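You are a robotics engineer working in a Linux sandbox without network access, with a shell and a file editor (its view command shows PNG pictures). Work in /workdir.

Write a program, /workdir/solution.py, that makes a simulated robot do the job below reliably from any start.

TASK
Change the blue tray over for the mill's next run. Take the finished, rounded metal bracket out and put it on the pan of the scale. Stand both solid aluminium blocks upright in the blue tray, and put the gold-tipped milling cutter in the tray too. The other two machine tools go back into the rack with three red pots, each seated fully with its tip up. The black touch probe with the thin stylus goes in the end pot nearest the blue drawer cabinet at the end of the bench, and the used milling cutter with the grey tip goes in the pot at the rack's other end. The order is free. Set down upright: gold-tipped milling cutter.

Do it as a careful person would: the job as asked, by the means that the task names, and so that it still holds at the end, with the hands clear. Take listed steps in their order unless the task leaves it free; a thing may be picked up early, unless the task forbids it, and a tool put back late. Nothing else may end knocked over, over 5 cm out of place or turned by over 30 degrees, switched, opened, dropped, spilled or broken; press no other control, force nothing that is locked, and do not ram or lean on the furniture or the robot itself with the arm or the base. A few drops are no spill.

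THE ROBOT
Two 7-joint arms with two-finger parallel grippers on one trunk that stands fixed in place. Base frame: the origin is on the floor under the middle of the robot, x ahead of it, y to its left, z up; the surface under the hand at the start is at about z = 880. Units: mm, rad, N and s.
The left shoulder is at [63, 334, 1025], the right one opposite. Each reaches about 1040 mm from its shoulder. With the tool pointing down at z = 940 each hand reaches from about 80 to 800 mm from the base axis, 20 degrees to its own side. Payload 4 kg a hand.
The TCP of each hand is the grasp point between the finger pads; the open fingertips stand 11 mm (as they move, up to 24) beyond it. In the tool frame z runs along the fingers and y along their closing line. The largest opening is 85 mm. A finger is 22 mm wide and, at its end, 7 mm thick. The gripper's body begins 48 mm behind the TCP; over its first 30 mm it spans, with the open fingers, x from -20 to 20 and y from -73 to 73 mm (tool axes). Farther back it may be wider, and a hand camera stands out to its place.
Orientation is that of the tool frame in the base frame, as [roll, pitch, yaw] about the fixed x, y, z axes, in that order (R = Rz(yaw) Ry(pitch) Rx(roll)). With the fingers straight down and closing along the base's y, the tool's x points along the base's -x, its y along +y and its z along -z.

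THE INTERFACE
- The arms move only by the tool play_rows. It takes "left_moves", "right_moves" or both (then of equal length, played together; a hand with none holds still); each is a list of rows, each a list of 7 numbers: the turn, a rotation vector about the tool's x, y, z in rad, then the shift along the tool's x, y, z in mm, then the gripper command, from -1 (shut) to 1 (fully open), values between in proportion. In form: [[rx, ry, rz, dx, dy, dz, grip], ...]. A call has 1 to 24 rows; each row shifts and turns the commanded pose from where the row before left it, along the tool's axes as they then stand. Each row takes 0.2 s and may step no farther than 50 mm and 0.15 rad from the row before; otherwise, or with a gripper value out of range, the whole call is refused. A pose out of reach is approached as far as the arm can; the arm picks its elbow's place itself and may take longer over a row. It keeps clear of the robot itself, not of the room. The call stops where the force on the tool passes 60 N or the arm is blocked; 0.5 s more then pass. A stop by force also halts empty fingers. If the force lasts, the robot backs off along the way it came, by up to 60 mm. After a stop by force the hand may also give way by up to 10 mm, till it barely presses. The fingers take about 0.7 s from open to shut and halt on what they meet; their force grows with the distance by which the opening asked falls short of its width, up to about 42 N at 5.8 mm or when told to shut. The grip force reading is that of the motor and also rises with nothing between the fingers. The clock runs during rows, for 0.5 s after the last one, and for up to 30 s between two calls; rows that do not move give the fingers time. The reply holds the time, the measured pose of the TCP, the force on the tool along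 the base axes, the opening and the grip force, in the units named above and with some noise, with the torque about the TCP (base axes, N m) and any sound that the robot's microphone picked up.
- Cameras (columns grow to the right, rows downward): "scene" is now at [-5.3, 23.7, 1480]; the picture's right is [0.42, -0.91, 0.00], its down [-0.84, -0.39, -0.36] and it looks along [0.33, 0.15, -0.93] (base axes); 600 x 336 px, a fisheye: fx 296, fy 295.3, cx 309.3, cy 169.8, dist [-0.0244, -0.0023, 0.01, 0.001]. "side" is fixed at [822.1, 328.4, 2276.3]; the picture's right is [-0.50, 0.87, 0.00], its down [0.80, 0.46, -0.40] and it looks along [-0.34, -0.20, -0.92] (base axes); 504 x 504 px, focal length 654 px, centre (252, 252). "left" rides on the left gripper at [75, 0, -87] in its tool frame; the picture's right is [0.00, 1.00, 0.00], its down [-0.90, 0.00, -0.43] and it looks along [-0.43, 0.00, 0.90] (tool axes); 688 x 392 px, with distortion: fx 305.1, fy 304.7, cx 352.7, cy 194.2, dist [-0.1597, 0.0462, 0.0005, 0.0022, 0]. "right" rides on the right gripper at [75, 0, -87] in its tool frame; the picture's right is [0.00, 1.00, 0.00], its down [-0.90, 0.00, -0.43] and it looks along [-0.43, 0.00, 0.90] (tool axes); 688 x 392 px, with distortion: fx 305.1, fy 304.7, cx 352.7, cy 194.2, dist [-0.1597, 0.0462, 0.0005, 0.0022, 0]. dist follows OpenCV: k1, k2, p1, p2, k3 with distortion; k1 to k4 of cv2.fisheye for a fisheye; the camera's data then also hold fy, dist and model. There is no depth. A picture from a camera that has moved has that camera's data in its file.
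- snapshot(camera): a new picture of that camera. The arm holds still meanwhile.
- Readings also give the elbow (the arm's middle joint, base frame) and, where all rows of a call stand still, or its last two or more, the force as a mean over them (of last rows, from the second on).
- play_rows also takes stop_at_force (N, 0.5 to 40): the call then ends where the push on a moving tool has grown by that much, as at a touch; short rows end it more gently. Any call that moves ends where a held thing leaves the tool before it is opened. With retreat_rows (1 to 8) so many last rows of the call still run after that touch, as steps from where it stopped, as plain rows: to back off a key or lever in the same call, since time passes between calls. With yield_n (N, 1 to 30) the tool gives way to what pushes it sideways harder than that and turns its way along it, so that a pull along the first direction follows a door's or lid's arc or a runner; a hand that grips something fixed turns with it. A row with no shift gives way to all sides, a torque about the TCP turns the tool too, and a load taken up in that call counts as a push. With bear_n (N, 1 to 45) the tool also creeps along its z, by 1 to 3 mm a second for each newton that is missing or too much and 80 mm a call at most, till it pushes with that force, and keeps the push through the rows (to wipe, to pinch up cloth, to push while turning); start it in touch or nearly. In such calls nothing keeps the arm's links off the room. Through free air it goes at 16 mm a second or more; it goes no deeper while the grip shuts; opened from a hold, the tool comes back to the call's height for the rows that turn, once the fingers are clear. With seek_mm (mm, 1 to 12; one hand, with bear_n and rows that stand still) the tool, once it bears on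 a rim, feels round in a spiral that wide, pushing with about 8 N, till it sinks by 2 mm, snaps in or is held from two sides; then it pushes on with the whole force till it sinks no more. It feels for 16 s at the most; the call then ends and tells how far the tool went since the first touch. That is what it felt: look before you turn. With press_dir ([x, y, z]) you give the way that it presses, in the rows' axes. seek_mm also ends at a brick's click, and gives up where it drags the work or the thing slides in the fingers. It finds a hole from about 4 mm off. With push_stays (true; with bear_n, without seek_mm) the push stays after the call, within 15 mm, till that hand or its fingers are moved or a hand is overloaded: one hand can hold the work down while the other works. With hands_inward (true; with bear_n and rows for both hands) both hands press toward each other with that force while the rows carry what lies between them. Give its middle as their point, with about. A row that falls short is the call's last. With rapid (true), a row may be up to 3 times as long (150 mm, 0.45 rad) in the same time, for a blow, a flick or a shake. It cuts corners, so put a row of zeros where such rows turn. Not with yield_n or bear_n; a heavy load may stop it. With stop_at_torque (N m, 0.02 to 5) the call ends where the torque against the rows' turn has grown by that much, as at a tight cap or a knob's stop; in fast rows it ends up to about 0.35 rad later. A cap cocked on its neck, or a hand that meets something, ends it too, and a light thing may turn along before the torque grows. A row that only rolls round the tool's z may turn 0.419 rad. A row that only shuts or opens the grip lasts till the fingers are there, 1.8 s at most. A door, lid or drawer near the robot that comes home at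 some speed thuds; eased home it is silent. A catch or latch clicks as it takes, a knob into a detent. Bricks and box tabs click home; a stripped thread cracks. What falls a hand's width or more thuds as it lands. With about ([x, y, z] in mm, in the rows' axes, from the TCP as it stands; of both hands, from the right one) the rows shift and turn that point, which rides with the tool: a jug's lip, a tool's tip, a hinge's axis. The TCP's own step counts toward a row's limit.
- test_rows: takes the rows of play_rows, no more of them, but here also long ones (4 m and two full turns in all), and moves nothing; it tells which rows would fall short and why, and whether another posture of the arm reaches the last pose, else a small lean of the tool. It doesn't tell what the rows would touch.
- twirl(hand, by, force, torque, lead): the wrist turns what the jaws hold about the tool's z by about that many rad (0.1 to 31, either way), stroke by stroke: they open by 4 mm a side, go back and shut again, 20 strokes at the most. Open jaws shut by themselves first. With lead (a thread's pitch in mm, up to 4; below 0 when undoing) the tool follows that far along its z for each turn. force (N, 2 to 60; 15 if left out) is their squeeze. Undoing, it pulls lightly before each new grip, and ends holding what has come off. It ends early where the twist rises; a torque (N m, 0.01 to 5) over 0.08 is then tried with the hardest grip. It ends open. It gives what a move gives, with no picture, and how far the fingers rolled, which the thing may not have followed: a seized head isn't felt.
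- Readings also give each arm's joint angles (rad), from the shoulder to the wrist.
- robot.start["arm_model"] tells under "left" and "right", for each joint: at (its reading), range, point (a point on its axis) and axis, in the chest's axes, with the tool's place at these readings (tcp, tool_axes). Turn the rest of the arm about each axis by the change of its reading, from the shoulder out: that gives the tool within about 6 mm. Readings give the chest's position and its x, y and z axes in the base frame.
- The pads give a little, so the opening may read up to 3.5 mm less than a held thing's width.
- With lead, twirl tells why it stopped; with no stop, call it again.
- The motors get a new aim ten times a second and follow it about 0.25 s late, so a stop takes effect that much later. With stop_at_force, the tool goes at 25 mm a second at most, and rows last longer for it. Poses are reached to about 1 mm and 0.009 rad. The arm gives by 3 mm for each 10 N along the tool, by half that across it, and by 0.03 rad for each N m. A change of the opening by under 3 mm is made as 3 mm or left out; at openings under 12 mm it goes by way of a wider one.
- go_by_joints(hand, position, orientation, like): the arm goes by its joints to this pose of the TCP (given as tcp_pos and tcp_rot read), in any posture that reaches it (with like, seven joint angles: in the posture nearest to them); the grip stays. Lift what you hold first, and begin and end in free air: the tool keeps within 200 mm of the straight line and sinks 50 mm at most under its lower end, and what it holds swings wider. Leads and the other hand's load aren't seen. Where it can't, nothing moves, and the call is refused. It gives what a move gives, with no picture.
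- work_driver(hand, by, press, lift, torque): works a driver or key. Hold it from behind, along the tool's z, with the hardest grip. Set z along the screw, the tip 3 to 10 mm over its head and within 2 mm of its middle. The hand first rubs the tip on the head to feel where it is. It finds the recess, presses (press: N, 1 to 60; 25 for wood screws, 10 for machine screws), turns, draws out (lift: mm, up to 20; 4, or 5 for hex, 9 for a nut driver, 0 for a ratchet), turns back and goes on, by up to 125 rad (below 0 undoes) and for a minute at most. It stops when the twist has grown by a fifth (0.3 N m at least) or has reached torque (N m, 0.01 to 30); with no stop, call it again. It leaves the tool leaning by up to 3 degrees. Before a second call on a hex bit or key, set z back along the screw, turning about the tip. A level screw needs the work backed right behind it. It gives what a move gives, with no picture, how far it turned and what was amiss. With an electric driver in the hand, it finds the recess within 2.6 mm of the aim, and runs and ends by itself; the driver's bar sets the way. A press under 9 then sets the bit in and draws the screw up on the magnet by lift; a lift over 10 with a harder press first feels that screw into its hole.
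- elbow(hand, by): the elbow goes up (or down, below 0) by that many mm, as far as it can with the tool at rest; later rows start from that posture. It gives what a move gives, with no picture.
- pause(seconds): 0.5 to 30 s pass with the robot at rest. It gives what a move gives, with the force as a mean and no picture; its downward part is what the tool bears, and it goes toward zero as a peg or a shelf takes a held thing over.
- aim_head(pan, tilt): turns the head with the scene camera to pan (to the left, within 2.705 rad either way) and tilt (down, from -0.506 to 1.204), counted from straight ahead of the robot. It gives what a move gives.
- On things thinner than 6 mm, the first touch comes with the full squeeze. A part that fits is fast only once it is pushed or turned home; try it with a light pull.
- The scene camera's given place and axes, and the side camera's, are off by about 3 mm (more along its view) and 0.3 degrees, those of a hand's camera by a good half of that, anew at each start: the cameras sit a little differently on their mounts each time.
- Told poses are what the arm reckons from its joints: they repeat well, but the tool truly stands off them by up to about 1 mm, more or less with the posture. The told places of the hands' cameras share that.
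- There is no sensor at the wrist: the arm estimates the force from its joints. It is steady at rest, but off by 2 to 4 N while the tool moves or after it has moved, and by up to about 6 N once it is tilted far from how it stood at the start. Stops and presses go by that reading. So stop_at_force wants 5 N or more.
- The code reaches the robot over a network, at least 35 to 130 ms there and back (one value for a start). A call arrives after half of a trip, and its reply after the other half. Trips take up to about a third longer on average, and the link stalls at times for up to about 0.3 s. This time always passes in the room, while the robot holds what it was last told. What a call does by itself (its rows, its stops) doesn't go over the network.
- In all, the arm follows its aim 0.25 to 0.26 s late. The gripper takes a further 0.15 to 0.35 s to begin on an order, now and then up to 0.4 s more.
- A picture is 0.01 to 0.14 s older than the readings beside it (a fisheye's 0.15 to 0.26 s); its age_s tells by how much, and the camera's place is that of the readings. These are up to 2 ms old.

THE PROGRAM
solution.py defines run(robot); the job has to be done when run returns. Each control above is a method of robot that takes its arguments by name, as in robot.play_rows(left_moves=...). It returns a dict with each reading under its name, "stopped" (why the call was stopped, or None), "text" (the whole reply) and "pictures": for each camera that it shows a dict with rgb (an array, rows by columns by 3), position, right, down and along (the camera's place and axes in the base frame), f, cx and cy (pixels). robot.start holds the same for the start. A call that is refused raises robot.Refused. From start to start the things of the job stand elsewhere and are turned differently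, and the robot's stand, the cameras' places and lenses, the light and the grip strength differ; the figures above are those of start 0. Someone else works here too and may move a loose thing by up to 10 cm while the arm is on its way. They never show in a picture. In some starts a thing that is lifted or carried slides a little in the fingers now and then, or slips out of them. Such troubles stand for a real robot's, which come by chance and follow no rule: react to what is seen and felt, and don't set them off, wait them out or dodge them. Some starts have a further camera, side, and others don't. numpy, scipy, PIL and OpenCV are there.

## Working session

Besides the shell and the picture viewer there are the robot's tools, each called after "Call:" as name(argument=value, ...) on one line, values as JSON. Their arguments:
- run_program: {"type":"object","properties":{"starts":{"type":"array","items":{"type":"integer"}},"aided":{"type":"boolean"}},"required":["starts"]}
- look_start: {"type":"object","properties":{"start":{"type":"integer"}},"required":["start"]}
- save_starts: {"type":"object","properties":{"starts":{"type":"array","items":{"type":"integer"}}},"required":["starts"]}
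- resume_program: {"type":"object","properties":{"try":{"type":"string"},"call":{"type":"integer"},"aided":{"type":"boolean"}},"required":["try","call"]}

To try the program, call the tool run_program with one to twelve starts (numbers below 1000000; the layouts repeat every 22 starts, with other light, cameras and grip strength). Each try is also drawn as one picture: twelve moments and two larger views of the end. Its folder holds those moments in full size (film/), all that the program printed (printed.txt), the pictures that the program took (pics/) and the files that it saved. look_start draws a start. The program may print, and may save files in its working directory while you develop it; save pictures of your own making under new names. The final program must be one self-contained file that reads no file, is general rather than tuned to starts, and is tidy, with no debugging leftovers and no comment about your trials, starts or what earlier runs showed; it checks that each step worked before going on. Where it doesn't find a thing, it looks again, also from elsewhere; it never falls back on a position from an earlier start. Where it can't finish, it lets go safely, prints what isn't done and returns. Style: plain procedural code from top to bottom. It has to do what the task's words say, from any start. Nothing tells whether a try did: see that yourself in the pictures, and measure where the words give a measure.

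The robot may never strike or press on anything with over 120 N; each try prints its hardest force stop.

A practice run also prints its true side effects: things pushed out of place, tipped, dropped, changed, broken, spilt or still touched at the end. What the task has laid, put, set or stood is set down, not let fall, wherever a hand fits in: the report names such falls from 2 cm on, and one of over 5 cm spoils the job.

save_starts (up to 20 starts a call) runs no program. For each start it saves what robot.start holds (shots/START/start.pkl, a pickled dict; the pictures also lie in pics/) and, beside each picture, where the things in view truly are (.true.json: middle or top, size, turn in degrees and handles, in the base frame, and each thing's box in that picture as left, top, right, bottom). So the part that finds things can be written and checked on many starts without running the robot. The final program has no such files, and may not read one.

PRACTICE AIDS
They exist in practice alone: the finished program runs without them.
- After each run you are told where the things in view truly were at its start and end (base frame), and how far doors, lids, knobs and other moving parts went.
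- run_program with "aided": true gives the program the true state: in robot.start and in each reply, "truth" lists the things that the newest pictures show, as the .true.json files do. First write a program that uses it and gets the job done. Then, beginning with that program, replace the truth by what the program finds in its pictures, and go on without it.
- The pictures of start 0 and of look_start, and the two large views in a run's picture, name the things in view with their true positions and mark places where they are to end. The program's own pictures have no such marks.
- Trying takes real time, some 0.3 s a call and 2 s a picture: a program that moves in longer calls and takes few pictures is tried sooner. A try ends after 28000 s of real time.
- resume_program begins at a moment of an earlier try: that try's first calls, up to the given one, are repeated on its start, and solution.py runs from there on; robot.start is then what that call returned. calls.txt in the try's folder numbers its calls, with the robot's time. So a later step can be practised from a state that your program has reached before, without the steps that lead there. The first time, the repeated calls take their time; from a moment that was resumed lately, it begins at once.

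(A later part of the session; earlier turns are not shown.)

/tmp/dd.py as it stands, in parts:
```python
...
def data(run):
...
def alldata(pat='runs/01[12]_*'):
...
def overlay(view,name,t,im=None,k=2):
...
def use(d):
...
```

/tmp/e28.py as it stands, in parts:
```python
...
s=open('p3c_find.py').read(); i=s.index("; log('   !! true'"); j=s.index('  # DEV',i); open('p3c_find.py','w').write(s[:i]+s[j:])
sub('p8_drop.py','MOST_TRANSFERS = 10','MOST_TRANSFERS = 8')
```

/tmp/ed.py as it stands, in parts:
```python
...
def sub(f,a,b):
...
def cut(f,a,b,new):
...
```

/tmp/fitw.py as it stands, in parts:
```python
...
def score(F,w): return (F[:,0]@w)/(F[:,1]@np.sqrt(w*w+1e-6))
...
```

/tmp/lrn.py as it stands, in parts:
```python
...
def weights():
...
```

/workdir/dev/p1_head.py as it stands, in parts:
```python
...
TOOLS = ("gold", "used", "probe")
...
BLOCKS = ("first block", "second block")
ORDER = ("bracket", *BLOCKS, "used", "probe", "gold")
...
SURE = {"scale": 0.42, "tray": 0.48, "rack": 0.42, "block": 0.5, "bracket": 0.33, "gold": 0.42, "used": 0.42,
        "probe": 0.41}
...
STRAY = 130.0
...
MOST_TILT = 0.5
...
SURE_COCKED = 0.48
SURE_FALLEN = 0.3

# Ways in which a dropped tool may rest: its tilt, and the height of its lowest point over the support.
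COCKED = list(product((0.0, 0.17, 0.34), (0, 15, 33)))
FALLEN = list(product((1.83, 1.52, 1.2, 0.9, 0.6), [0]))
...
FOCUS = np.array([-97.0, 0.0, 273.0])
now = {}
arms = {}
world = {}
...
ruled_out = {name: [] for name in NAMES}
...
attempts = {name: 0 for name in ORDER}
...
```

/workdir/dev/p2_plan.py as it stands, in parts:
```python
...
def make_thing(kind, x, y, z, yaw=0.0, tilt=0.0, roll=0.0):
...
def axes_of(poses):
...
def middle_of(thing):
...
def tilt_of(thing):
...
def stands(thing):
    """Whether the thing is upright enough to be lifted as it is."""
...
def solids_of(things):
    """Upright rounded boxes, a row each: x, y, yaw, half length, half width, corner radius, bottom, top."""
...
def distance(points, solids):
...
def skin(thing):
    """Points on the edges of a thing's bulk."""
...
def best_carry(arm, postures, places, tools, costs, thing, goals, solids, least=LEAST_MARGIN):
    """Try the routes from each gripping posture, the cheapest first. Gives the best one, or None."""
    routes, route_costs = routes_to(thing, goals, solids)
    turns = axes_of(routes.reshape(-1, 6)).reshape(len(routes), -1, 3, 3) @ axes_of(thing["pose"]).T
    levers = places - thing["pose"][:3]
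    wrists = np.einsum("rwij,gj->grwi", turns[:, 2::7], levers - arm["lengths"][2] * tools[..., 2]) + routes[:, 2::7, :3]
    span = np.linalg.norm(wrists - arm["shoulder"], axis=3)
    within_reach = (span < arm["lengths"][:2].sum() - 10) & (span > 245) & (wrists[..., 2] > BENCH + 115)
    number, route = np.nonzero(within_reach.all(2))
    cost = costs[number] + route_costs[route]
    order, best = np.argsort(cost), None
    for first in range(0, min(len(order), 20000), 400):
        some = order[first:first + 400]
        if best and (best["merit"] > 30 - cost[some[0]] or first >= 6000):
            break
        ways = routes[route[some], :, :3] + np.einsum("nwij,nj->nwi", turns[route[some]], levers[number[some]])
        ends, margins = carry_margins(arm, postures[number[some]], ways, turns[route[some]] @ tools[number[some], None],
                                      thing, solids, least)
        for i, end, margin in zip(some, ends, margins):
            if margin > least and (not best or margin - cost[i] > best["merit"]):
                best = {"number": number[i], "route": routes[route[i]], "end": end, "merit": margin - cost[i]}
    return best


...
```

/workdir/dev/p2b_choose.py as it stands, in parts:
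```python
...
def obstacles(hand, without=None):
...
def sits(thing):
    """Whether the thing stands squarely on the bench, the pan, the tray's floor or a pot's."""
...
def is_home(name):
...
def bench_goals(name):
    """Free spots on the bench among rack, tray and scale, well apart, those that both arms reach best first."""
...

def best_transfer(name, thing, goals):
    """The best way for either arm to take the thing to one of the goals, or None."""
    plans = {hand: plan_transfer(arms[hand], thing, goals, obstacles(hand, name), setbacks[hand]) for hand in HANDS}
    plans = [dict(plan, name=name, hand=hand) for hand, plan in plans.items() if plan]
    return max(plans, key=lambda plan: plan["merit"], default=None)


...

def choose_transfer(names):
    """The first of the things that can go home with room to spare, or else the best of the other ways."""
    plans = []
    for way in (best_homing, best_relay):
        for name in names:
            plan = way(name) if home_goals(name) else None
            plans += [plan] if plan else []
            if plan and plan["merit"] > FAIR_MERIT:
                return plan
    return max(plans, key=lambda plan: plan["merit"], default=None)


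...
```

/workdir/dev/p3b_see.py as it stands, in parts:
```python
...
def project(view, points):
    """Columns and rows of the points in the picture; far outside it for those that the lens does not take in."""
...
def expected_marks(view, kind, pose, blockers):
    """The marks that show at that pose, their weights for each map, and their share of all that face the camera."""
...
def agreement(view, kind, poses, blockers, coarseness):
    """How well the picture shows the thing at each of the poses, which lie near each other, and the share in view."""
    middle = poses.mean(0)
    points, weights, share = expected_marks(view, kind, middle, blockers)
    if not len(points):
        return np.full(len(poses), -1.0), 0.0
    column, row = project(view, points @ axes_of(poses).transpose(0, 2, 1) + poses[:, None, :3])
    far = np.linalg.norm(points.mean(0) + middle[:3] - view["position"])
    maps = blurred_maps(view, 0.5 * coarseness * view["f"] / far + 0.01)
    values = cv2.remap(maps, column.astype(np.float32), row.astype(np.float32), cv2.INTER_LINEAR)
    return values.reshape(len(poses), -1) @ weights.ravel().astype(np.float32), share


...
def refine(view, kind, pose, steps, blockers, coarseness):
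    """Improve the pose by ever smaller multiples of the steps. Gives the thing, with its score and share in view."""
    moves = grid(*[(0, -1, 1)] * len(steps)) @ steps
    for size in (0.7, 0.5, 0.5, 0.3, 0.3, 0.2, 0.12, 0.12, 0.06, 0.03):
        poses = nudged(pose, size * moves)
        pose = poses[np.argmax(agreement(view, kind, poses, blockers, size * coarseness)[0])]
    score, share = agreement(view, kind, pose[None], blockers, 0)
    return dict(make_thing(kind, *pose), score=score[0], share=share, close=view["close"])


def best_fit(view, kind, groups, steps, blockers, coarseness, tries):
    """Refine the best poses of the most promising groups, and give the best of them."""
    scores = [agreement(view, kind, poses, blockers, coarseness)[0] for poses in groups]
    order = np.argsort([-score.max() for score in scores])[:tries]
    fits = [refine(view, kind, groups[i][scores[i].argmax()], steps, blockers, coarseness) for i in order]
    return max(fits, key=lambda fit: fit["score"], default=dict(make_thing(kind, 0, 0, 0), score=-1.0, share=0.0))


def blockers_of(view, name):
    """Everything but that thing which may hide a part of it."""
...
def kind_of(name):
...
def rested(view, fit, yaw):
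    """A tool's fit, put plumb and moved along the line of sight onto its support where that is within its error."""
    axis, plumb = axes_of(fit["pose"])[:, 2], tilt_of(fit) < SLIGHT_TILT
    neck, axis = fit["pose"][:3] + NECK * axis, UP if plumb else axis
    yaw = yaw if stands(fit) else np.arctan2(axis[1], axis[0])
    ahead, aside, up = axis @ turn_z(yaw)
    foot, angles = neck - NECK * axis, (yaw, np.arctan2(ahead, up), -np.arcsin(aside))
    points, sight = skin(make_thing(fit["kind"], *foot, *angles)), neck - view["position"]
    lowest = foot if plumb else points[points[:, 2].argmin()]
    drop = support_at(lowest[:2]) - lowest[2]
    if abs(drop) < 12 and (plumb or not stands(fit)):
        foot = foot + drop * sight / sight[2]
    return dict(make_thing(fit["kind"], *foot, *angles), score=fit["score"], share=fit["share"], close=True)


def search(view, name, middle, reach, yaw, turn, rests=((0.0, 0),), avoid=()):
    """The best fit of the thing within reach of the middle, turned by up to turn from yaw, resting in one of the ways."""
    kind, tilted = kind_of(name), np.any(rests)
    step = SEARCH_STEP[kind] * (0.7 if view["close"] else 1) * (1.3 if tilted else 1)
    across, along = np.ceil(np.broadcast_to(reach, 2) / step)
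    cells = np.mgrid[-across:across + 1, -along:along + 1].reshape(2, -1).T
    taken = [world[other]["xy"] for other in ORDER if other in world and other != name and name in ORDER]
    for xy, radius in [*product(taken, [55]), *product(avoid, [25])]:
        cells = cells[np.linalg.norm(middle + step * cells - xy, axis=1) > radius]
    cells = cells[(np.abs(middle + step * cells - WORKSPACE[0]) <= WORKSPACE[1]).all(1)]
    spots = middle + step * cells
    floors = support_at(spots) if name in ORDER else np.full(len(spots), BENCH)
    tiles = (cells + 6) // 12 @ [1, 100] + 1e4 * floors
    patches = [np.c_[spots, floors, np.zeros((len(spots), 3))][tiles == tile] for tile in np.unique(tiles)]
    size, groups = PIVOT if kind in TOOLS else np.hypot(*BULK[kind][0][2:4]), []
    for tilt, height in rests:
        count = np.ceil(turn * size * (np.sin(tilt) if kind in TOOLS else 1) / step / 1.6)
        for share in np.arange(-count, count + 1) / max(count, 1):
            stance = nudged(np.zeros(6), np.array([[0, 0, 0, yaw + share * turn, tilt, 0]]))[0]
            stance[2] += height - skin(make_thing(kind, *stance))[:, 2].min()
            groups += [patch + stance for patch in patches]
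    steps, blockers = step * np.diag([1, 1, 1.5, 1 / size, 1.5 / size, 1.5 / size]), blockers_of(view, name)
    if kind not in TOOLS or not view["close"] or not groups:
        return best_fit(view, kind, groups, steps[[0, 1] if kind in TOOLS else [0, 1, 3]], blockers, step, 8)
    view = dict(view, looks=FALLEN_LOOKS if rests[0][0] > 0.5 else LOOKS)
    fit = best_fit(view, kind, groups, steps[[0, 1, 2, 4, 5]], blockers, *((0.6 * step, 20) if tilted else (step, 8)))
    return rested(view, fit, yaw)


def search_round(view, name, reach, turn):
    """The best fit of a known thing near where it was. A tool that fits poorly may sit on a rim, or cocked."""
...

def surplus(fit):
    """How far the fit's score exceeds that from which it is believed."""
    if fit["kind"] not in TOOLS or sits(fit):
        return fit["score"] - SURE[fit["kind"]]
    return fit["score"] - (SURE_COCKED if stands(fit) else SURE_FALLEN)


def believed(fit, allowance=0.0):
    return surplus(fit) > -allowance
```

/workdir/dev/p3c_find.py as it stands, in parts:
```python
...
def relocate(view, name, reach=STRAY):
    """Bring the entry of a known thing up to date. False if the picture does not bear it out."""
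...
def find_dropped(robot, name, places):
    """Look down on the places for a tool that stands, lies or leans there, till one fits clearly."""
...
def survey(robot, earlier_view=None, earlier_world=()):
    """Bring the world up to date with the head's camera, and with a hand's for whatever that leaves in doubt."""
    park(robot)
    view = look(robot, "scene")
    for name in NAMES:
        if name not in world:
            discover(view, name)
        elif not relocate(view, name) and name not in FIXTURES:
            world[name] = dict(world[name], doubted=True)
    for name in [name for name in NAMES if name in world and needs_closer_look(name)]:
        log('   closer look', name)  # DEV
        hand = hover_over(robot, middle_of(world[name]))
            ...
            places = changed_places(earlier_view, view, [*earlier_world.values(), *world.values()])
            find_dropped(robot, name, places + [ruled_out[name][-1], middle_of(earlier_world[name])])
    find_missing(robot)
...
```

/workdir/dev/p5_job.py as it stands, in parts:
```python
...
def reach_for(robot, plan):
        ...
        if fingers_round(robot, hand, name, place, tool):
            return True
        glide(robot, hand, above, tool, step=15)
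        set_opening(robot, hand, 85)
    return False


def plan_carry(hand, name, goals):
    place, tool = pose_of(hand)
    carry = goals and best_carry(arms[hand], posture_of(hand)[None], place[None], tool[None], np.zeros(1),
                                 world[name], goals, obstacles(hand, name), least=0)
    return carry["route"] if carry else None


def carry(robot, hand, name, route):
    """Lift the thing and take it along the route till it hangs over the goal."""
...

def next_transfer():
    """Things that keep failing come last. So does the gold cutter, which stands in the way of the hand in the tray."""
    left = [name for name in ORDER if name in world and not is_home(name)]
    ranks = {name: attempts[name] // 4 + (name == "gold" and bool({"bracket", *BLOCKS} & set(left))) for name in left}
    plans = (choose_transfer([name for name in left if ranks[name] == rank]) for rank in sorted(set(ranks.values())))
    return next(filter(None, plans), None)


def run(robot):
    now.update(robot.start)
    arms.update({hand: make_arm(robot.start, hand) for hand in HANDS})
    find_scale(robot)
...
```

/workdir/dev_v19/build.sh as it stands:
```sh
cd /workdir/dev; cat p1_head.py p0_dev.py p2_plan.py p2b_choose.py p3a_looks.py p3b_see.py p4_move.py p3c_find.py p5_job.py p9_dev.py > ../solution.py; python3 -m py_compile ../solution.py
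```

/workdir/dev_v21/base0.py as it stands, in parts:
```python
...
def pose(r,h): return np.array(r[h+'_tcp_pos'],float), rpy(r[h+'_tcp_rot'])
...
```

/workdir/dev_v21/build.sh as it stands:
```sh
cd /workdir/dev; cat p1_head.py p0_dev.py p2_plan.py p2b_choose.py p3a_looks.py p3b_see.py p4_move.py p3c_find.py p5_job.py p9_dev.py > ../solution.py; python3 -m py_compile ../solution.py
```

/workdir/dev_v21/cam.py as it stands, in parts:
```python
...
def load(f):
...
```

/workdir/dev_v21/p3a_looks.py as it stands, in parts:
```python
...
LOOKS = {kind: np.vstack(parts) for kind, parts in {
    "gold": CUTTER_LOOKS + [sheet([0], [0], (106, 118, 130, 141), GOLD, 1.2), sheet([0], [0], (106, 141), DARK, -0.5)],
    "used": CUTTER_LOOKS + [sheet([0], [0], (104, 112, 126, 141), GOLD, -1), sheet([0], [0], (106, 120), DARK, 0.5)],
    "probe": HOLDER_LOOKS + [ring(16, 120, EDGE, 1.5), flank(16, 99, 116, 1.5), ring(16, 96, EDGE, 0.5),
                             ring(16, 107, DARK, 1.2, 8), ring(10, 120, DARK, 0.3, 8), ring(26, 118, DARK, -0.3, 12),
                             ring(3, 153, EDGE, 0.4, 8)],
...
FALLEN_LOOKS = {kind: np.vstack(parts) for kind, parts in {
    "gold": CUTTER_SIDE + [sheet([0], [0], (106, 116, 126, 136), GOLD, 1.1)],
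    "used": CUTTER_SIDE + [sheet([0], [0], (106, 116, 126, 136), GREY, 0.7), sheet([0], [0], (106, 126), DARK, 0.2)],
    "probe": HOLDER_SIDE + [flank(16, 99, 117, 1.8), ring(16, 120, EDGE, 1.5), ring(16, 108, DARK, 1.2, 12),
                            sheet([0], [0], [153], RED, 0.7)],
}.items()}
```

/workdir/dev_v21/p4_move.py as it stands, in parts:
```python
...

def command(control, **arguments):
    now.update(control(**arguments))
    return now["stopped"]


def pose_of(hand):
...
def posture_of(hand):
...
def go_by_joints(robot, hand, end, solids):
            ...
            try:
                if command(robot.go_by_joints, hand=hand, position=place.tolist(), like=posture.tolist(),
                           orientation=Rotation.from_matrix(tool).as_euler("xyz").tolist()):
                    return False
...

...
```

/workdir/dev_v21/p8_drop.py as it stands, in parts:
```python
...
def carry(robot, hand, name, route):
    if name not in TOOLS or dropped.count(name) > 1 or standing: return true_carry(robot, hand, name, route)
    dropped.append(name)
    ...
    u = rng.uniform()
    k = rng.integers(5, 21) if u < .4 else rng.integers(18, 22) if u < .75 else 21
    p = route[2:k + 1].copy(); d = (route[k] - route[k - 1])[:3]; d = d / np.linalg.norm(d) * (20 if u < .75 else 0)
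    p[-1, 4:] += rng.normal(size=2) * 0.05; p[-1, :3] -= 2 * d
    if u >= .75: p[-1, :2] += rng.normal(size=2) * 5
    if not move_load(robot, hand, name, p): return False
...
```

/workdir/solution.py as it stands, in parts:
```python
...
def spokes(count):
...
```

```bash
cd /workdir; cat > /tmp/fd1.py <<'E'
exec(open('/tmp/dd.py').read())
def ttruth(d,name): return next((t for t in d['truth'] if t['name'].startswith({'used':'used','probe':'touch','gold':'gold'}[name])),None)
D=[d for d in alldata('runs/020_*') if d['tag'].startswith('find_dropped')]
out=[]
for d in D[int(sys.argv[1])::2]:
    v=use(d); name=d['tag'].split()[1]; place,tool=pose_of(d['cam']); xy=(place+tool@FOCUS)[:2]; t=ttruth(d,name)
    for rests in (FALLEN,COCKED):
        f=search(v,name,xy,70,0.0,np.pi,rests)
        err=np.linalg.norm(f['pose'][:3]+axes_of(f['pose'])[:,2]*t['size'][2]/2-t['centre']) if t else 999
        out.append((d,name,rests is FALLEN,f,err,abs(tilt_of(f)-np.radians(t.get('tilt',0))) if t else 9,np.linalg.norm(np.array(t['centre'][:2])-xy) if t else 999,t and t.get('tilt',0)))
pickle.dump(out,open('/tmp/fd%s.pkl'%sys.argv[1],'wb'))
E
cat > /tmp/fd2.py <<'E'
exec(open('/tmp/dd.py').read())
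out=[o for i in (0,1) for o in pickle.load(open('/tmp/fd%d.pkl'%i,'rb'))]
for fal in (True,False):
    o=[x for x in out if x[2]==fal]
    good=lambda x:x[4]<15 and x[5]<.25
    print('true ',np.sort([x[3]['score'] for x in o if good(x)]))
    print('near ',np.sort([x[3]['score'] for x in o if not good(x) and x[4]<60]))
    print('false',np.sort([x[3]['score'] for x in o if x[4]>=60 and x[3]['share']>.5]))
    print('missed',[(x[0]['run'][-3:],int(x[0]['now']['time']),int(x[6]),x[7]) for x in o if not good(x) and x[6]<85 and (x[7]>29)==fal])
ims=[]
for x in sorted([x for x in out if not (x[4]<15 and x[5]<.25) and x[3]['share']>.5],key=lambda x:-surplus(x[3]))[:20]:
    d,name,fal,f=x[:4]; v=use(d); v=dict(v,looks=FALLEN_LOOKS if fal else LOOKS); im=overlay(v,name,f,k=2)
    c,r=project(v,f['pose'][None,:3]+70*axes_of(f['pose'])[:,2]); c,r=int(c[0]*2),int(r[0]*2)
    im=cv2.copyMakeBorder(im,150,150,150,150,0)[r:r+300,c:c+300].copy()
    cv2.putText(im,'%s@%d %s %s %.2f t%.1f'%(d['run'][-3:],d['now']['time'],name,'FC'[not fal],f['score'],tilt_of(f)),(3,16),0,.55,(0,255,255),2); ims.append(im)
cv2.imwrite('/tmp/v/a.png',np.vstack([np.hstack(ims[i:i+5]) for i in range(0,20,5)]))
E
export OMP_NUM_THREADS=1; time (python3 /tmp/fd1.py 0 & python3 /tmp/fd1.py 1; wait); python3 /tmp/fd2.py
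```

```text
true  [0.31 0.32 0.33 0.33 0.34 0.34 0.36 0.37 0.37 0.38 0.4  0.42 0.44 0.45 0.46 0.46 0.47 0.47 0.49 0.49 0.49 0.5  0.51 0.52 0.53 0.54 0.54 0.54]
near  [0.28 0.29]
false [-0.03  0.03  0.04  0.06  0.1   0.13  0.16  0.19  0.2   0.21  0.22  0.22  0.22  0.24  0.24  0.26  0.27  0.28  0.29  0.29  0.31  0.34  0.35  0.37  0.41  0.42  0.51  0.53]
missed [('403', 715, 50, 90)]
true  [0.46 0.59 0.65]
near  [0.19 0.2  0.2  0.21 0.21 0.23 0.24 0.25 0.35 0.39 0.41 0.42 0.43 0.43 0.45 0.46 0.51]
false [0.06 0.11 0.14 0.16 0.19 0.2  0.22 0.22 0.22 0.24 0.25 0.25 0.26 0.26 0.27 0.28 0.29 0.3  0.32 0.33 0.33 0.33 0.34 0.34 0.36 0.36 0.37 0.38 0.42 0.44 0.44 0.45 0.45 0.45 0.45 0.46 0.46 0.47 0.47 0.51]
missed []
real	8m57.757s
user	17m18.844s
sys	0m1.177s
```

View /tmp/v/a.png

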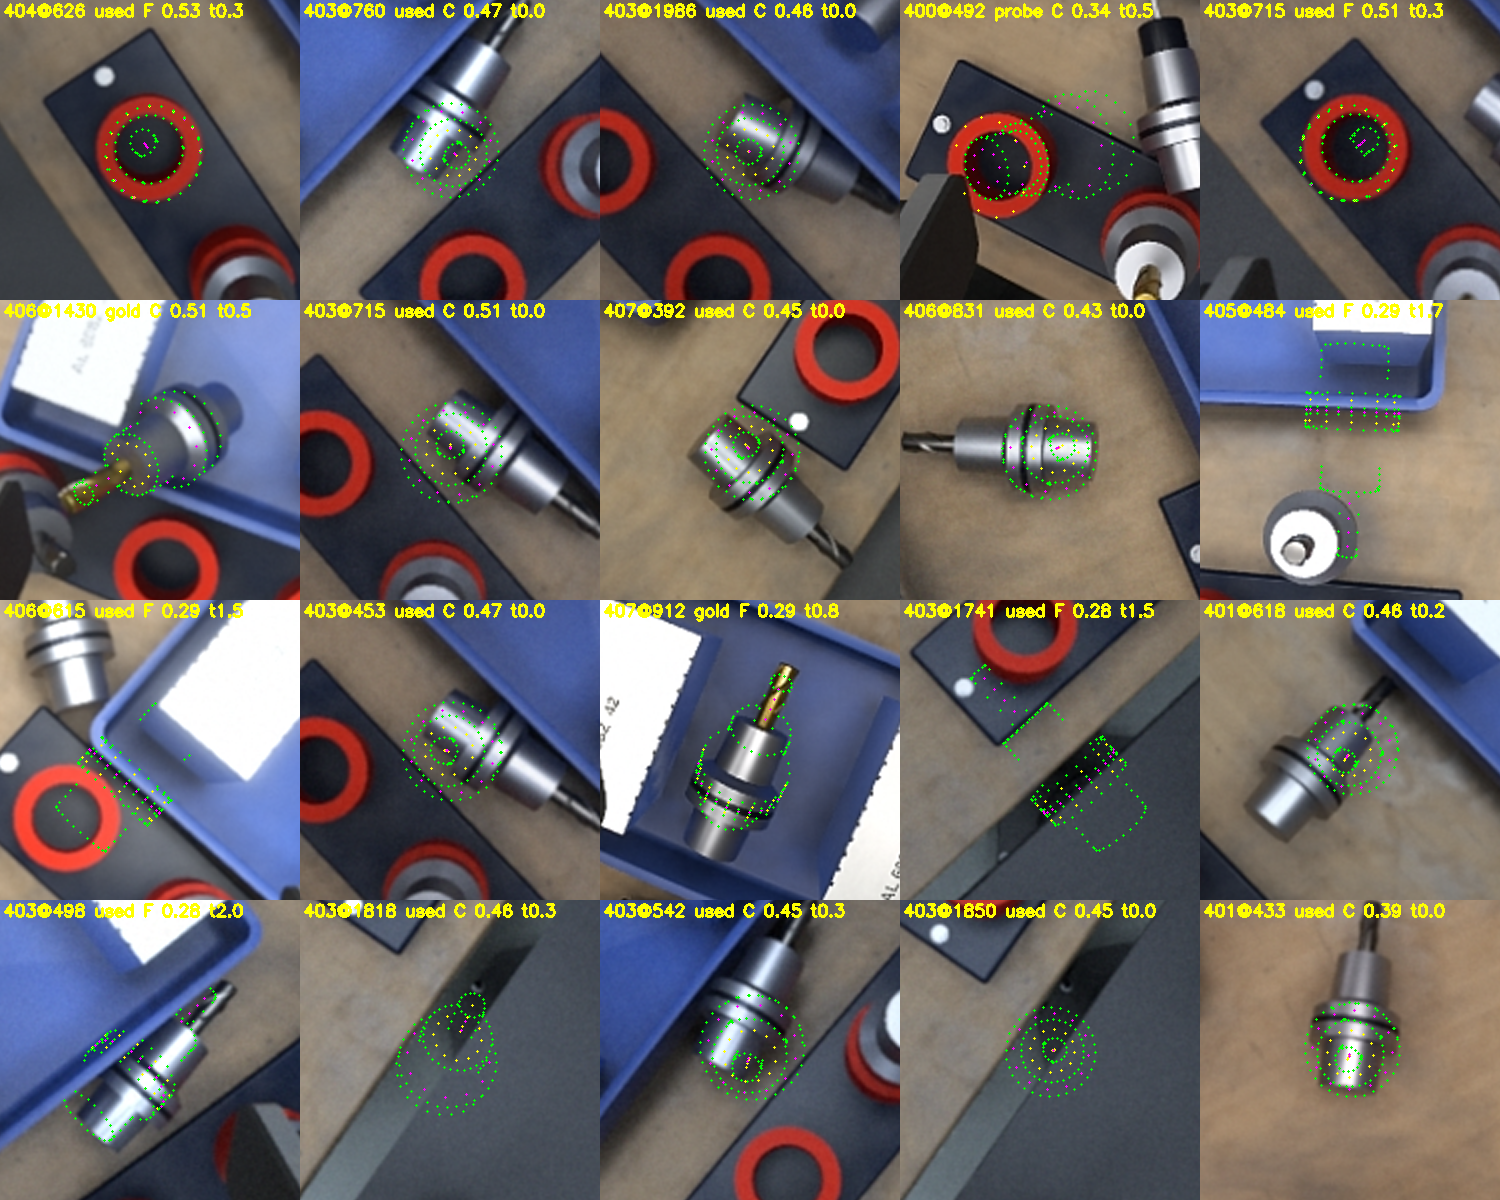

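```bash
cd /workdir; cat > /tmp/fd3.py <<'E'
exec(open('/tmp/dd.py').read())
out=[o for i in (0,1) for o in pickle.load(open('/tmp/fd%d.pkl'%i,'rb'))]
def parts(v,name,f):
    P,w,sh=expected_marks(v,name,f['pose'],blockers_of(v,name))
    if not len(P): return np.zeros(8)
    c,r=project(v,P@axes_of(f['pose']).T+f['pose'][:3])
    return (cv2.remap(v['maps'][0],c[None].astype('f'),r[None].astype('f'),1)[0]*w).sum(0)
for fal in (True,False):
  for good in (True,False):
    L=[]
    for x in out:
        d,name,fl,f=x[:4]
        if fl==fal and (x[4]<15 and x[5]<.25)==good and f['share']>.5 and f['score']>(.25 if fal else .33):
            v=dict(use(d),looks=FALLEN_LOOKS if fal else LOOKS); p=parts(v,name,f)
            L.append((p[:2].sum(),f['score'],name[0],tilt_of(f),skin(f)[:,2].min()-880))
    print('F' if fal else 'C',good,' '.join('%.2f/%.2f%s t%.1f z%d |'%l for l in sorted(L)))
L=[]
for d in alldata('runs/021_*')+alldata('runs/019_*'):
    w=d['tag'].split()
    if w[0]=='look_closely' and w[1] in TOOLS and w[1] in d['world'] and sits(d['world'][w[1]]) and np.random.rand()<.5:
        v=use(d); f=search_round(v,w[1],10,.06); L.append((parts(v,w[1],f)[:2].sum(),f['score'],w[1][0]))
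print(' '.join('%.2f/%.2f%s'%l for l in sorted(L)))
E
time python3 /tmp/fd3.py
```

```text
F True 0.17/0.33u t1.5 z0 | 0.19/0.38g t1.6 z-9 | 0.20/0.36u t1.5 z0 | 0.21/0.34g t1.5 z-10 | 0.24/0.34g t1.6 z4 | 0.25/0.40u t1.5 z0 | 0.26/0.47g t0.8 z4 | 0.26/0.31p t1.8 z0 | 0.27/0.37g t1.6 z4 | 0.30/0.49u t1.8 z0 | 0.31/0.33g t1.8 z4 | 0.32/0.32g t1.8 z4 | 0.32/0.46u t0.7 z0 | 0.32/0.50u t0.8 z0 | 0.32/0.47u t1.8 z0 | 0.32/0.42p t1.8 z0 | 0.34/0.54g t1.8 z0 | 0.34/0.46g t1.8 z4 | 0.35/0.53u t1.8 z4 | 0.35/0.49u t1.8 z0 | 0.35/0.54u t1.8 z0 | 0.36/0.52u t1.8 z0 | 0.36/0.51p t1.8 z0 | 0.37/0.54u t1.8 z0 | 0.37/0.37p t1.8 z0 | 0.37/0.49p t1.8 z0 | 0.39/0.44p t1.8 z0 | 0.40/0.45p t1.8 z0 |
F False 0.13/0.26u t1.7 z0 | 0.13/0.27u t1.7 z0 | 0.14/0.29g t0.8 z-16 | 0.15/0.29u t1.5 z18 | 0.17/0.28u t1.5 z19 | 0.18/0.28u t2.0 z-13 | 0.20/0.34p t0.3 z14 | 0.20/0.29u t1.7 z15 | 0.21/0.31p t0.4 z1 | 0.22/0.37p t0.3 z3 | 0.24/0.41p t0.3 z0 | 0.25/0.42p t0.4 z-11 | 0.25/0.35u t0.3 z10 | 0.40/0.51u t0.3 z4 | 0.41/0.53u t0.3 z4 |
C True 0.14/0.46u t0.6 z0 | 0.29/0.59u t0.6 z0 | 0.36/0.65u t0.0 z0 |
C False -0.02/0.45u t0.0 z-23 | 0.05/0.46u t0.0 z0 | 0.08/0.42g t0.4 z-21 | 0.09/0.42u t0.3 z-2 | 0.10/0.51u t0.0 z23 | 0.10/0.47u t0.0 z0 | 0.10/0.44u t0.2 z10 | 0.10/0.46u t0.3 z12 | 0.11/0.47u t0.0 z17 | 0.11/0.41u t0.3 z-7 | 0.13/0.43u t0.0 z0 | 0.15/0.35u t0.4 z5 | 0.15/0.45u t0.0 z0 | 0.15/0.37u t0.3 z28 | 0.16/0.34p t0.5 z40 | 0.17/0.51g t0.5 z-8 | 0.17/0.46u t0.2 z-20 | 0.18/0.45u t0.3 z36 | 0.20/0.39u t0.0 z0 | 0.21/0.44u t0.2 z28 | 0.24/0.43u t0.2 z-17 | 0.29/0.38u t0.2 z40 | 0.32/0.36p t0.1 z38 | 0.34/0.36p t0.2 z61 | 0.35/0.34p t0.4 z61 | 0.35/0.45p t0.0 z38 | 0.35/0.45p t0.0 z39 |
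-0.02/0.45u 0.01/0.44u 0.02/0.47u 0.03/0.45u 0.03/0.34u 0.03/0.41u 0.04/0.46u 0.06/0.33u 0.06/0.51u 0.07/0.38u 0.07/0.47p 0.07/0.02p 0.07/0.47u 0.08/0.41u 0.08/0.52u 0.08/0.41u 0.08/0.57u 0.09/0.04p 0.09/0.49u 0.09/0.44u 0.10/0.53u 0.11/0.48u 0.11/0.55u 0.12/0.41u 0.12/0.34u 0.13/0.69g 0.13/0.49u 0.14/0.59u 0.14/0.56u 0.14/0.58u 0.15/0.56u 0.16/0.53u 0.17/0.56u 0.17/0.62u 0.18/0.47u 0.19/0.74u 0.19/0.67g 0.19/0.63p 0.19/0.72u 0.19/0.56u 0.19/0.67g 0.21/0.53g 0.21/0.73g 0.21/0.55p 0.22/0.68g 0.22/0.59u 0.22/0.66g 0.22/0.59u 0.22/0.54u 0.22/0.69g 0.23/0.68u 0.23/0.66g 0.23/0.63p 0.23/0.75g 0.23/0.61g 0.23/0.55p 0.24/0.63u 0.26/0.71u 0.26/0.55g 0.26/0.61p 0.26/0.55p 0.27/0.48g 0.27/0.74g 0.27/0.76g 0.28/0.73u 0.28/0.61p 0.28/0.65u 0.28/0.60u 0.28/0.67g 0.28/0.71g 0.29/0.59u 0.29/0.54p 0.29/0.62g 0.29/0.61u 0.29/0.57u 0.29/0.60p 0.29/0.67g 0.30/0.73g 0.30/0.72g 0.30/0.60u 0.30/0.64p 0.30/0.63p 0.30/0.73u 0.30/0.57u 0.30/0.60g 0.30/0.52p 0.30/0.63u 0.31/0.64g 0.31/0.62u 0.31/0.66g 0.31/0.66u 0.31/0.65p 0.31/0.66p 0.31/0.61u 0.32/0.54g 0.32/0.56p 0.32/0.66u 0.32/0.61u 0.32/0.63u 0.32/0.54p 0.32/0.68g 0.32/0.64g 0.32/0.48g 0.32/0.67u 0.32/0.57p 0.33/0.57g 0.33/0.70g 0.33/0.56g 0.33/0.48g 0.33/0.74g 0.33/0.63u 0.33/0.65u 0.33/0.69g 0.33/0.66u 0.34/0.61u 0.34/0.66u 0.34/0.59p 0.34/0.73g 0.34/0.74g 0.35/0.65u 0.35/0.70g 0.35/0.62p 0.35/0.62u 0.35/0.71g 0.35/0.49p 0.35/0.72g 0.35/0.60p 0.35/0.67u 0.35/0.62p 0.35/0.63p 0.36/0.68u 0.36/0.73g 0.36/0.61u 0.37/0.73g 0.37/0.64p 0.37/0.72g 0.37/0.60p 0.37/0.62p 0.38/0.57p 0.40/0.60p 0.40/0.67p 0.40/0.63p 0.42/0.60p 0.42/0.66p 0.43/0.59p
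real	0m41.339s
user	0m38.909s
sys	0m2.200s
```

```bash
cd /workdir; cat > /tmp/e5.py <<'E'
exec(open('/tmp/ed.py').read())
import re
# edge part of the score
sub('p3b_see.py','''    score, share = agreement(view, kind, pose[None], blockers, 0)
    return dict(make_thing(kind, *pose), score=score[0], share=share, close=view["close"])
''','''    by_map, share = agreement(view, kind, pose[None], blockers, 0)
    return dict(make_thing(kind, *pose), score=by_map.sum(), edges=by_map[0, :2].sum(), share=share, close=view["close"])
''')
sub('p3b_see.py','''"""How well the picture shows the thing at each of the poses, which lie near each other, and the share in view."""''','''"""How well each map shows the thing at each of the poses, which lie near each other, and the share in view."""''')
sub('p3b_see.py','return np.full(len(poses), -1.0), 0.0','return np.full((len(poses), 8), -0.125), 0.0')
sub('p3b_see.py','''    return values.reshape(len(poses), -1) @ weights.ravel().astype(np.float32), share''','''    return np.einsum("npm,pm->nm", values, weights.astype(np.float32)), share''')
sub('p3b_see.py','size * coarseness)[0])]','size * coarseness)[0].sum(1))]')
sub('p3b_see.py','''def best_fit(view, kind, groups, steps, blockers, coarseness, tries):
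    """Refine the best poses of the most promising groups, and give the best of them."""
    scores = [agreement(view, kind, poses, blockers, coarseness)[0] for poses in groups]''','''def best_fit(view, kind, groups, steps, blockers, coarseness, tries, least_tilt=0.0):
    """Refine the best poses of the most promising groups, and give the best of them."""
    scores = [agreement(view, kind, poses, blockers, coarseness)[0].sum(1) for poses in groups]''')
sub('p3b_see.py','''    return max(fits, key=lambda fit: fit["score"], default=dict(make_thing(kind, 0, 0, 0), score=-1.0, share=0.0))''','''    nothing = dict(make_thing(kind, 0, 0, 0), score=-1.0, edges=0.0, share=0.0)
    return max([nothing] + [fit for fit in fits if tilt_of(fit) >= least_tilt], key=lambda fit: fit["score"])''')
sub('p3b_see.py','''    return dict(make_thing(fit["kind"], *foot, *angles), score=fit["score"], share=fit["share"], close=True)''','''    return {**fit, **make_thing(fit["kind"], *foot, *angles), "close": True}''')
sub('p3b_see.py','''    view = dict(view, looks=FALLEN_LOOKS if rests[0][0] > 0.5 else LOOKS)
    fit = best_fit(view, kind, groups, steps[[0, 1, 2, 4, 5]], blockers, *((0.6 * step, 20) if tilted else (step, 8)))
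''','''    looks, least_tilt = (FALLEN_LOOKS, 0.45) if rests[0][0] > MOST_TILT else (LOOKS, 0.0)
    coarseness, tries = (0.6 * step, 20) if tilted else (step, 8)
    fit = best_fit(dict(view, looks=looks), kind, groups, steps[[0, 1, 2, 4, 5]], blockers, coarseness, tries, least_tilt)
''')
cut('p3b_see.py','def surplus','def believed','''def surplus(fit):
    """How far the fit's score exceeds that from which it is believed. From close by, colour alone is not enough."""
    plain = fit["kind"] not in TOOLS or sits(fit)
    sure = SURE[fit["kind"]] if plain else SURE_COCKED if stands(fit) else SURE_FALLEN
    return min(fit["score"] - sure, fit["edges"] - SURE_EDGES if fit["close"] else 1)


''')
sub('p1_head.py','SURE_FALLEN = 0.3\n','SURE_FALLEN = 0.3\nSURE_EDGES = 0.12\n')
sub('p3c_find.py','''            find_dropped(robot, name, places + [ruled_out[name][-1], middle_of(earlier_world[name])])''','''            around = ruled_out[name][-1] + STRAY * np.vstack([[0, 0], spokes(6)[:, :2]])
            find_dropped(robot, name, [*places, middle_of(earlier_world[name]), *around])''')
# refusals
sub('p4_move.py','''def command(control, **arguments):
    now.update(control(**arguments))
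    return now["stopped"]''','''def command(robot, control, **arguments):
    """Call one of the robot's controls and keep its readings. Gives the reason if it was stopped or refused."""
    try:
        now.update(getattr(robot, control)(**arguments))
    except robot.Refused as refusal:
        print("A call was refused:", refusal)
        now["stopped"] = "refused"
    return now["stopped"]''')
cut('p4_move.py','            try:\n                if command(robot.go_by','    return True\n\n\ndef rest','''            if command(robot, "go_by_joints", hand=hand, position=place.tolist(), like=posture.tolist(),
                       orientation=Rotation.from_matrix(tool).as_euler("xyz").tolist()):
                return False
''')
for f in ('p4_move.py','p3c_find.py','p5_job.py','p8_drop.py'):
    s=open(f).read(); open(f,'w').write(re.sub(r'command\(robot\.(\w+), ',r'command(robot, "\1", ',s))
# making room
sub('p2b_choose.py','def choose_transfer','''def best_clearing(name):
    """A transfer that takes a thing from beside a fallen tool to the open bench, or None."""
    beside = [other for other in ORDER if other in world and stands(world[other]) and not stands(world[name])
              and distance(skin(world[name]), solids_of([world[other]])).min() < 45]
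    plans = [best_transfer(other, world[other], bench_goals(other)) for other in beside]
    return max([dict(plan, merit=plan["merit"] - 30) for plan in plans if plan], key=merit_of, default=None)


def choose_transfer''')
s=open('p2b_choose.py').read().replace('key=lambda plan: plan["merit"]','key=merit_of').replace('(best_homing, best_relay)','(best_homing, best_relay, best_clearing)')
s=s.replace('def best_transfer','def merit_of(plan):\n    return plan["merit"]\n\n\ndef best_transfer'); open('p2b_choose.py','w').write(s)
sub('p2_plan.py','''    """Try the routes from each gripping posture, the cheapest first. Gives the best one, or None."""
''','''    """Try the routes from each gripping posture, the cheapest first. Gives the best one, or None."""
    if not goals:
        return None
''')
sub('p5_job.py','''    carry = goals and best_carry(arms[hand], posture_of(hand)[None], place[None], tool[None], np.zeros(1),
                                 world[name], goals, obstacles(hand, name), least=0)
    return carry["route"] if carry else None''','''    best = best_carry(arms[hand], posture_of(hand)[None], place[None], tool[None], np.zeros(1), world[name], goals,
                      obstacles(hand, name), least=0)
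    return best["route"] if best else None''')
cut('p5_job.py','def next_transfer','def run','''def next_transfer():
    """Fallen tools come first. The gold cutter, which is in the hand's way in the tray, and what keeps failing wait."""
    left = [name for name in ORDER if name in world and not is_home(name)]
    ranks = {name: attempts[name] // 5 - (not stands(world[name])) for name in left}
    if "gold" in left and stands(world["gold"]) and {"bracket", *BLOCKS} & set(left):
        ranks["gold"] += 1
    plans = (choose_transfer([name for name in left if ranks[name] == rank]) for rank in sorted(set(ranks.values())))
    return next(filter(None, plans), None)


''')
E
python3 /tmp/e5.py; sh dev/build.sh; grep -n 'believed\|surplus' solution.py
```

```text
90:# For each kind: the spacing of the places tried in a picture, and the score from which a fit is believed.
1060:    return max(fits, key=surplus)
1080:def surplus(fit):
1081:    """How far the fit's score exceeds that from which it is believed. From close by, colour alone is not enough."""
1087:def believed(fit, allowance=0.0):
1088:    return surplus(fit) > -allowance
1191:    if believed(fit):
1193:    return believed(fit)
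1202:    if reach and (view["close"] or not believed(near, -0.08)):
1205:    if believed(far) and far["score"] > near["score"] + (0.03 if view["close"] else 0.12):
1207:    elif not believed(near, 0.07 if reach else 0.12):
1219:        if believed(tray) and tray["share"] > 0.6:
1280:        if believed(fits[-1]):
1308:    return name == "tray" or is_home(name) or not believed(thing, -0.04)
1315:        hand = not any(believed(fit, -0.14) for fit in fits) and hover_over(robot, xy)
1320:            fits += [fit for fit in found if believed(fit) and fit["share"] > 0.5]
1323:        world[name] = max(fits, key=surplus)
```

```bash
cd /workdir; cat > /tmp/ec.py <<'E'
exec(open('/tmp/dd.py').read())
import collections
L=collections.defaultdict(list)
def note(*a): pass
for r in sorted(glob.glob('/workdir/runs/021_*')+glob.glob('/workdir/runs/019_*'))[int(sys.argv[1])::2]:
  for d in data(r):
    w=d['tag'].split(' ',1)
    if w[0]=='look_closely' and w[1] in d['world']:
        v=use(d); ok=relocate(v,w[1],reach=40); f=world[w[1]]
        if ok: L[kind_of(w[1])].append((f['edges'],f['score'],d['run'][-3:],int(d['now']['time'])))
        else: print('not found',d['run'],int(d['now']['time']),w[1])
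for k,l in L.items(): print(k,len(l),' '.join('%.2f/%.2f %s@%d|'%x for x in sorted(l)[:8]),'min score %.2f'%min(x[1] for x in l))
E
export OMP_NUM_THREADS=1; time (python3 /tmp/ec.py 0 > /tmp/o0.txt 2>&1 & python3 /tmp/ec.py 1 > /tmp/o1.txt 2>&1; wait); cat /tmp/o0.txt /tmp/o1.txt
```

```text
Still running in the background as job /tmp/bash_jobs.1000/144328c53d4f (pid 8939).
```

```bash
cat /tmp/o0.txt /tmp/o1.txt
```

```text
not found 019_start302 275 used
not found 019_start302 298 used
not found 019_start306 475 probe
not found 019_start306 500 probe
not found 021_start508 233 first block
tray 18 0.28/0.67 304@539| 0.32/0.75 304@89| 0.33/0.72 510@294| 0.36/0.77 510@387| 0.38/0.80 302@91| 0.38/0.77 510@479| 0.38/0.78 510@195| 0.39/0.80 510@90| min score 0.67
bracket 53 0.23/0.50 304@122| 0.24/0.54 510@605| 0.25/0.54 300@148| 0.25/0.55 300@213| 0.25/0.44 306@129| 0.26/0.55 510@447| 0.26/0.55 308@123| 0.26/0.53 506@170| min score 0.44
block 94 0.20/0.47 308@364| 0.25/0.51 510@824| 0.26/0.50 502@241| 0.26/0.51 500@184| 0.26/0.57 508@275| 0.27/0.53 302@582| 0.27/0.45 504@220| 0.27/0.49 506@399| min score 0.45
gold 43 0.21/0.53 510@969| 0.24/0.59 308@588| 0.28/0.59 506@633| 0.28/0.55 510@944| 0.29/0.56 504@114| 0.29/0.54 308@610| 0.31/0.52 510@1052| 0.32/0.66 510@959| min score 0.48
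rack 28 0.24/0.37 510@321| 0.31/0.56 502@288| 0.33/0.59 300@468| 0.33/0.51 304@374| 0.34/0.57 306@308| 0.36/0.57 510@226| 0.37/0.65 510@124| 0.37/0.59 308@492| min score 0.37
used 46 0.27/0.62 302@258| 0.31/0.53 510@145| 0.31/0.57 502@297| 0.31/0.64 502@305| 0.32/0.57 506@468| 0.32/0.69 300@487| 0.32/0.66 500@256| 0.33/0.57 308@461| min score 0.51
probe 38 0.39/0.54 306@454| 0.40/0.52 308@540| 0.40/0.55 506@579| 0.42/0.54 508@510| 0.43/0.63 510@260| 0.43/0.58 510@366| 0.44/0.57 304@390| 0.44/0.57 302@967| min score 0.52
not found 019_start301 244 second block
not found 021_start511 245 first block
not found 021_start511 248 first block
not found 021_start511 522 probe
not found 021_start511 554 probe
tray 13 0.35/0.77 301@89| 0.35/0.78 503@92| 0.37/0.74 505@88| 0.37/0.79 501@87| 0.38/0.77 307@88| 0.40/0.83 305@288| 0.43/0.85 309@90| 0.45/0.87 507@90| min score 0.74
bracket 36 0.24/0.53 507@130| 0.24/0.52 303@154| 0.26/0.55 301@123| 0.27/0.55 309@146| 0.27/0.52 503@130| 0.28/0.55 501@148| 0.28/0.56 505@146| 0.29/0.58 301@113| min score 0.50
block 86 0.22/0.46 511@291| 0.23/0.47 503@258| 0.23/0.49 507@188| 0.23/0.50 501@193| 0.24/0.44 303@260| 0.24/0.49 303@199| 0.24/0.48 309@184| 0.26/0.49 501@256| min score 0.44
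rack 42 0.24/0.46 301@1145| 0.27/0.47 301@1228| 0.28/0.49 301@811| 0.30/0.58 503@307| 0.31/0.37 301@921| 0.32/0.51 503@385| 0.32/0.38 301@1307| 0.34/0.48 301@448| min score 0.36
used 112 0.15/0.59 301@1199| 0.19/0.56 301@763| 0.20/0.56 301@1248| 0.21/0.57 301@1149| 0.22/0.56 301@1202| 0.23/0.68 301@1320| 0.24/0.56 301@815| 0.24/0.59 301@1232| min score 0.56
probe 32 0.42/0.52 511@498| 0.43/0.60 311@408| 0.43/0.62 503@438| 0.44/0.55 303@438| 0.44/0.60 503@411| 0.44/0.53 505@371| 0.44/0.59 309@390| 0.45/0.59 503@401| min score 0.52
gold 33 0.24/0.48 307@534| 0.26/0.66 505@569| 0.27/0.61 511@644| 0.29/0.59 509@502| 0.30/0.55 305@572| 0.31/0.65 503@496| 0.32/0.68 501@489| 0.32/0.68 511@636| min score 0.47
```

```bash
cd /workdir; python3 - <<'E'
exec(open('/tmp/ed.py').read())
sub('p8_drop.py','dropped.count(name) > 1','dropped.count(name) > 0')
sub('p8_drop.py','k = rng.integers(5, 21) if u < .4 else rng.integers(18, 22) if u < .75 else 21','k = rng.integers(3, 6) if u < .45 else rng.integers(6, 22) if u < .8 else 21')
sub('p8_drop.py','(20 if u < .75 else 0)','(10 if .45 < u < .8 else 0)')
sub('p8_drop.py','rng.normal(size=2) * 0.05','rng.normal(size=2) * (0.13 if u < .45 else 0.04)')
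sub('p8_drop.py','if u >= .75','if u >= .8')
E
sh dev/build.sh; cat dev/p8_drop.py >> solution.py; cat /tmp/dr.sh /tmp/lg.sh
```

```text
for r in /workdir/runs/$1; do echo "--- $(basename $r)"; grep ' dropped \| == \(used\|probe\|gold\).*None\| swing \| hoist \| fallen ' $r/log.txt | grep -v '!! stop' | sed 's/  */ /g; s/\[ /[/g; s/ lean//; s/ None merit//; s/score //; s/share //; s/stopped in row.*/STOP/' | awk '$2=="fallen"{if($4>0.3) print $1,$2,$3,$4,$5,$(NF-3),$(NF-2),$(NF-1),$NF; next} $2=="hoist"{print $1,$2,$(NF-2),$(NF-1),$NF; next} $2=="swing"{print $1,$2,$3,$4,$10,$11,$(NF-3),$(NF-2),$(NF-1),$NF; next} $2=="=="{printf "%s ", $1"="substr($3,1,1) substr($4,1,1); next} {print}' | cut -c1-160; done
# lg.sh run from to name
awk -v a=$2 -v b=$3 '$1>=a && $1<=b' /workdir/runs/$1/log.txt | grep -v ' also \|closer look\|!! stop\|^[0-9]* *pic .* scene' | awk -v n="$4" '!/ (near|far|discover) [a-z]+ (block )?score/ || $0 ~ n' | grep -v ' near ' | sed 's/stopped in row \([0-9]*\) ([a-z]* hand): \(.\{22\}\).*/STOP\1 \2/; s/  */ /g; s/\[ /[/g' | cut -c1-150
```

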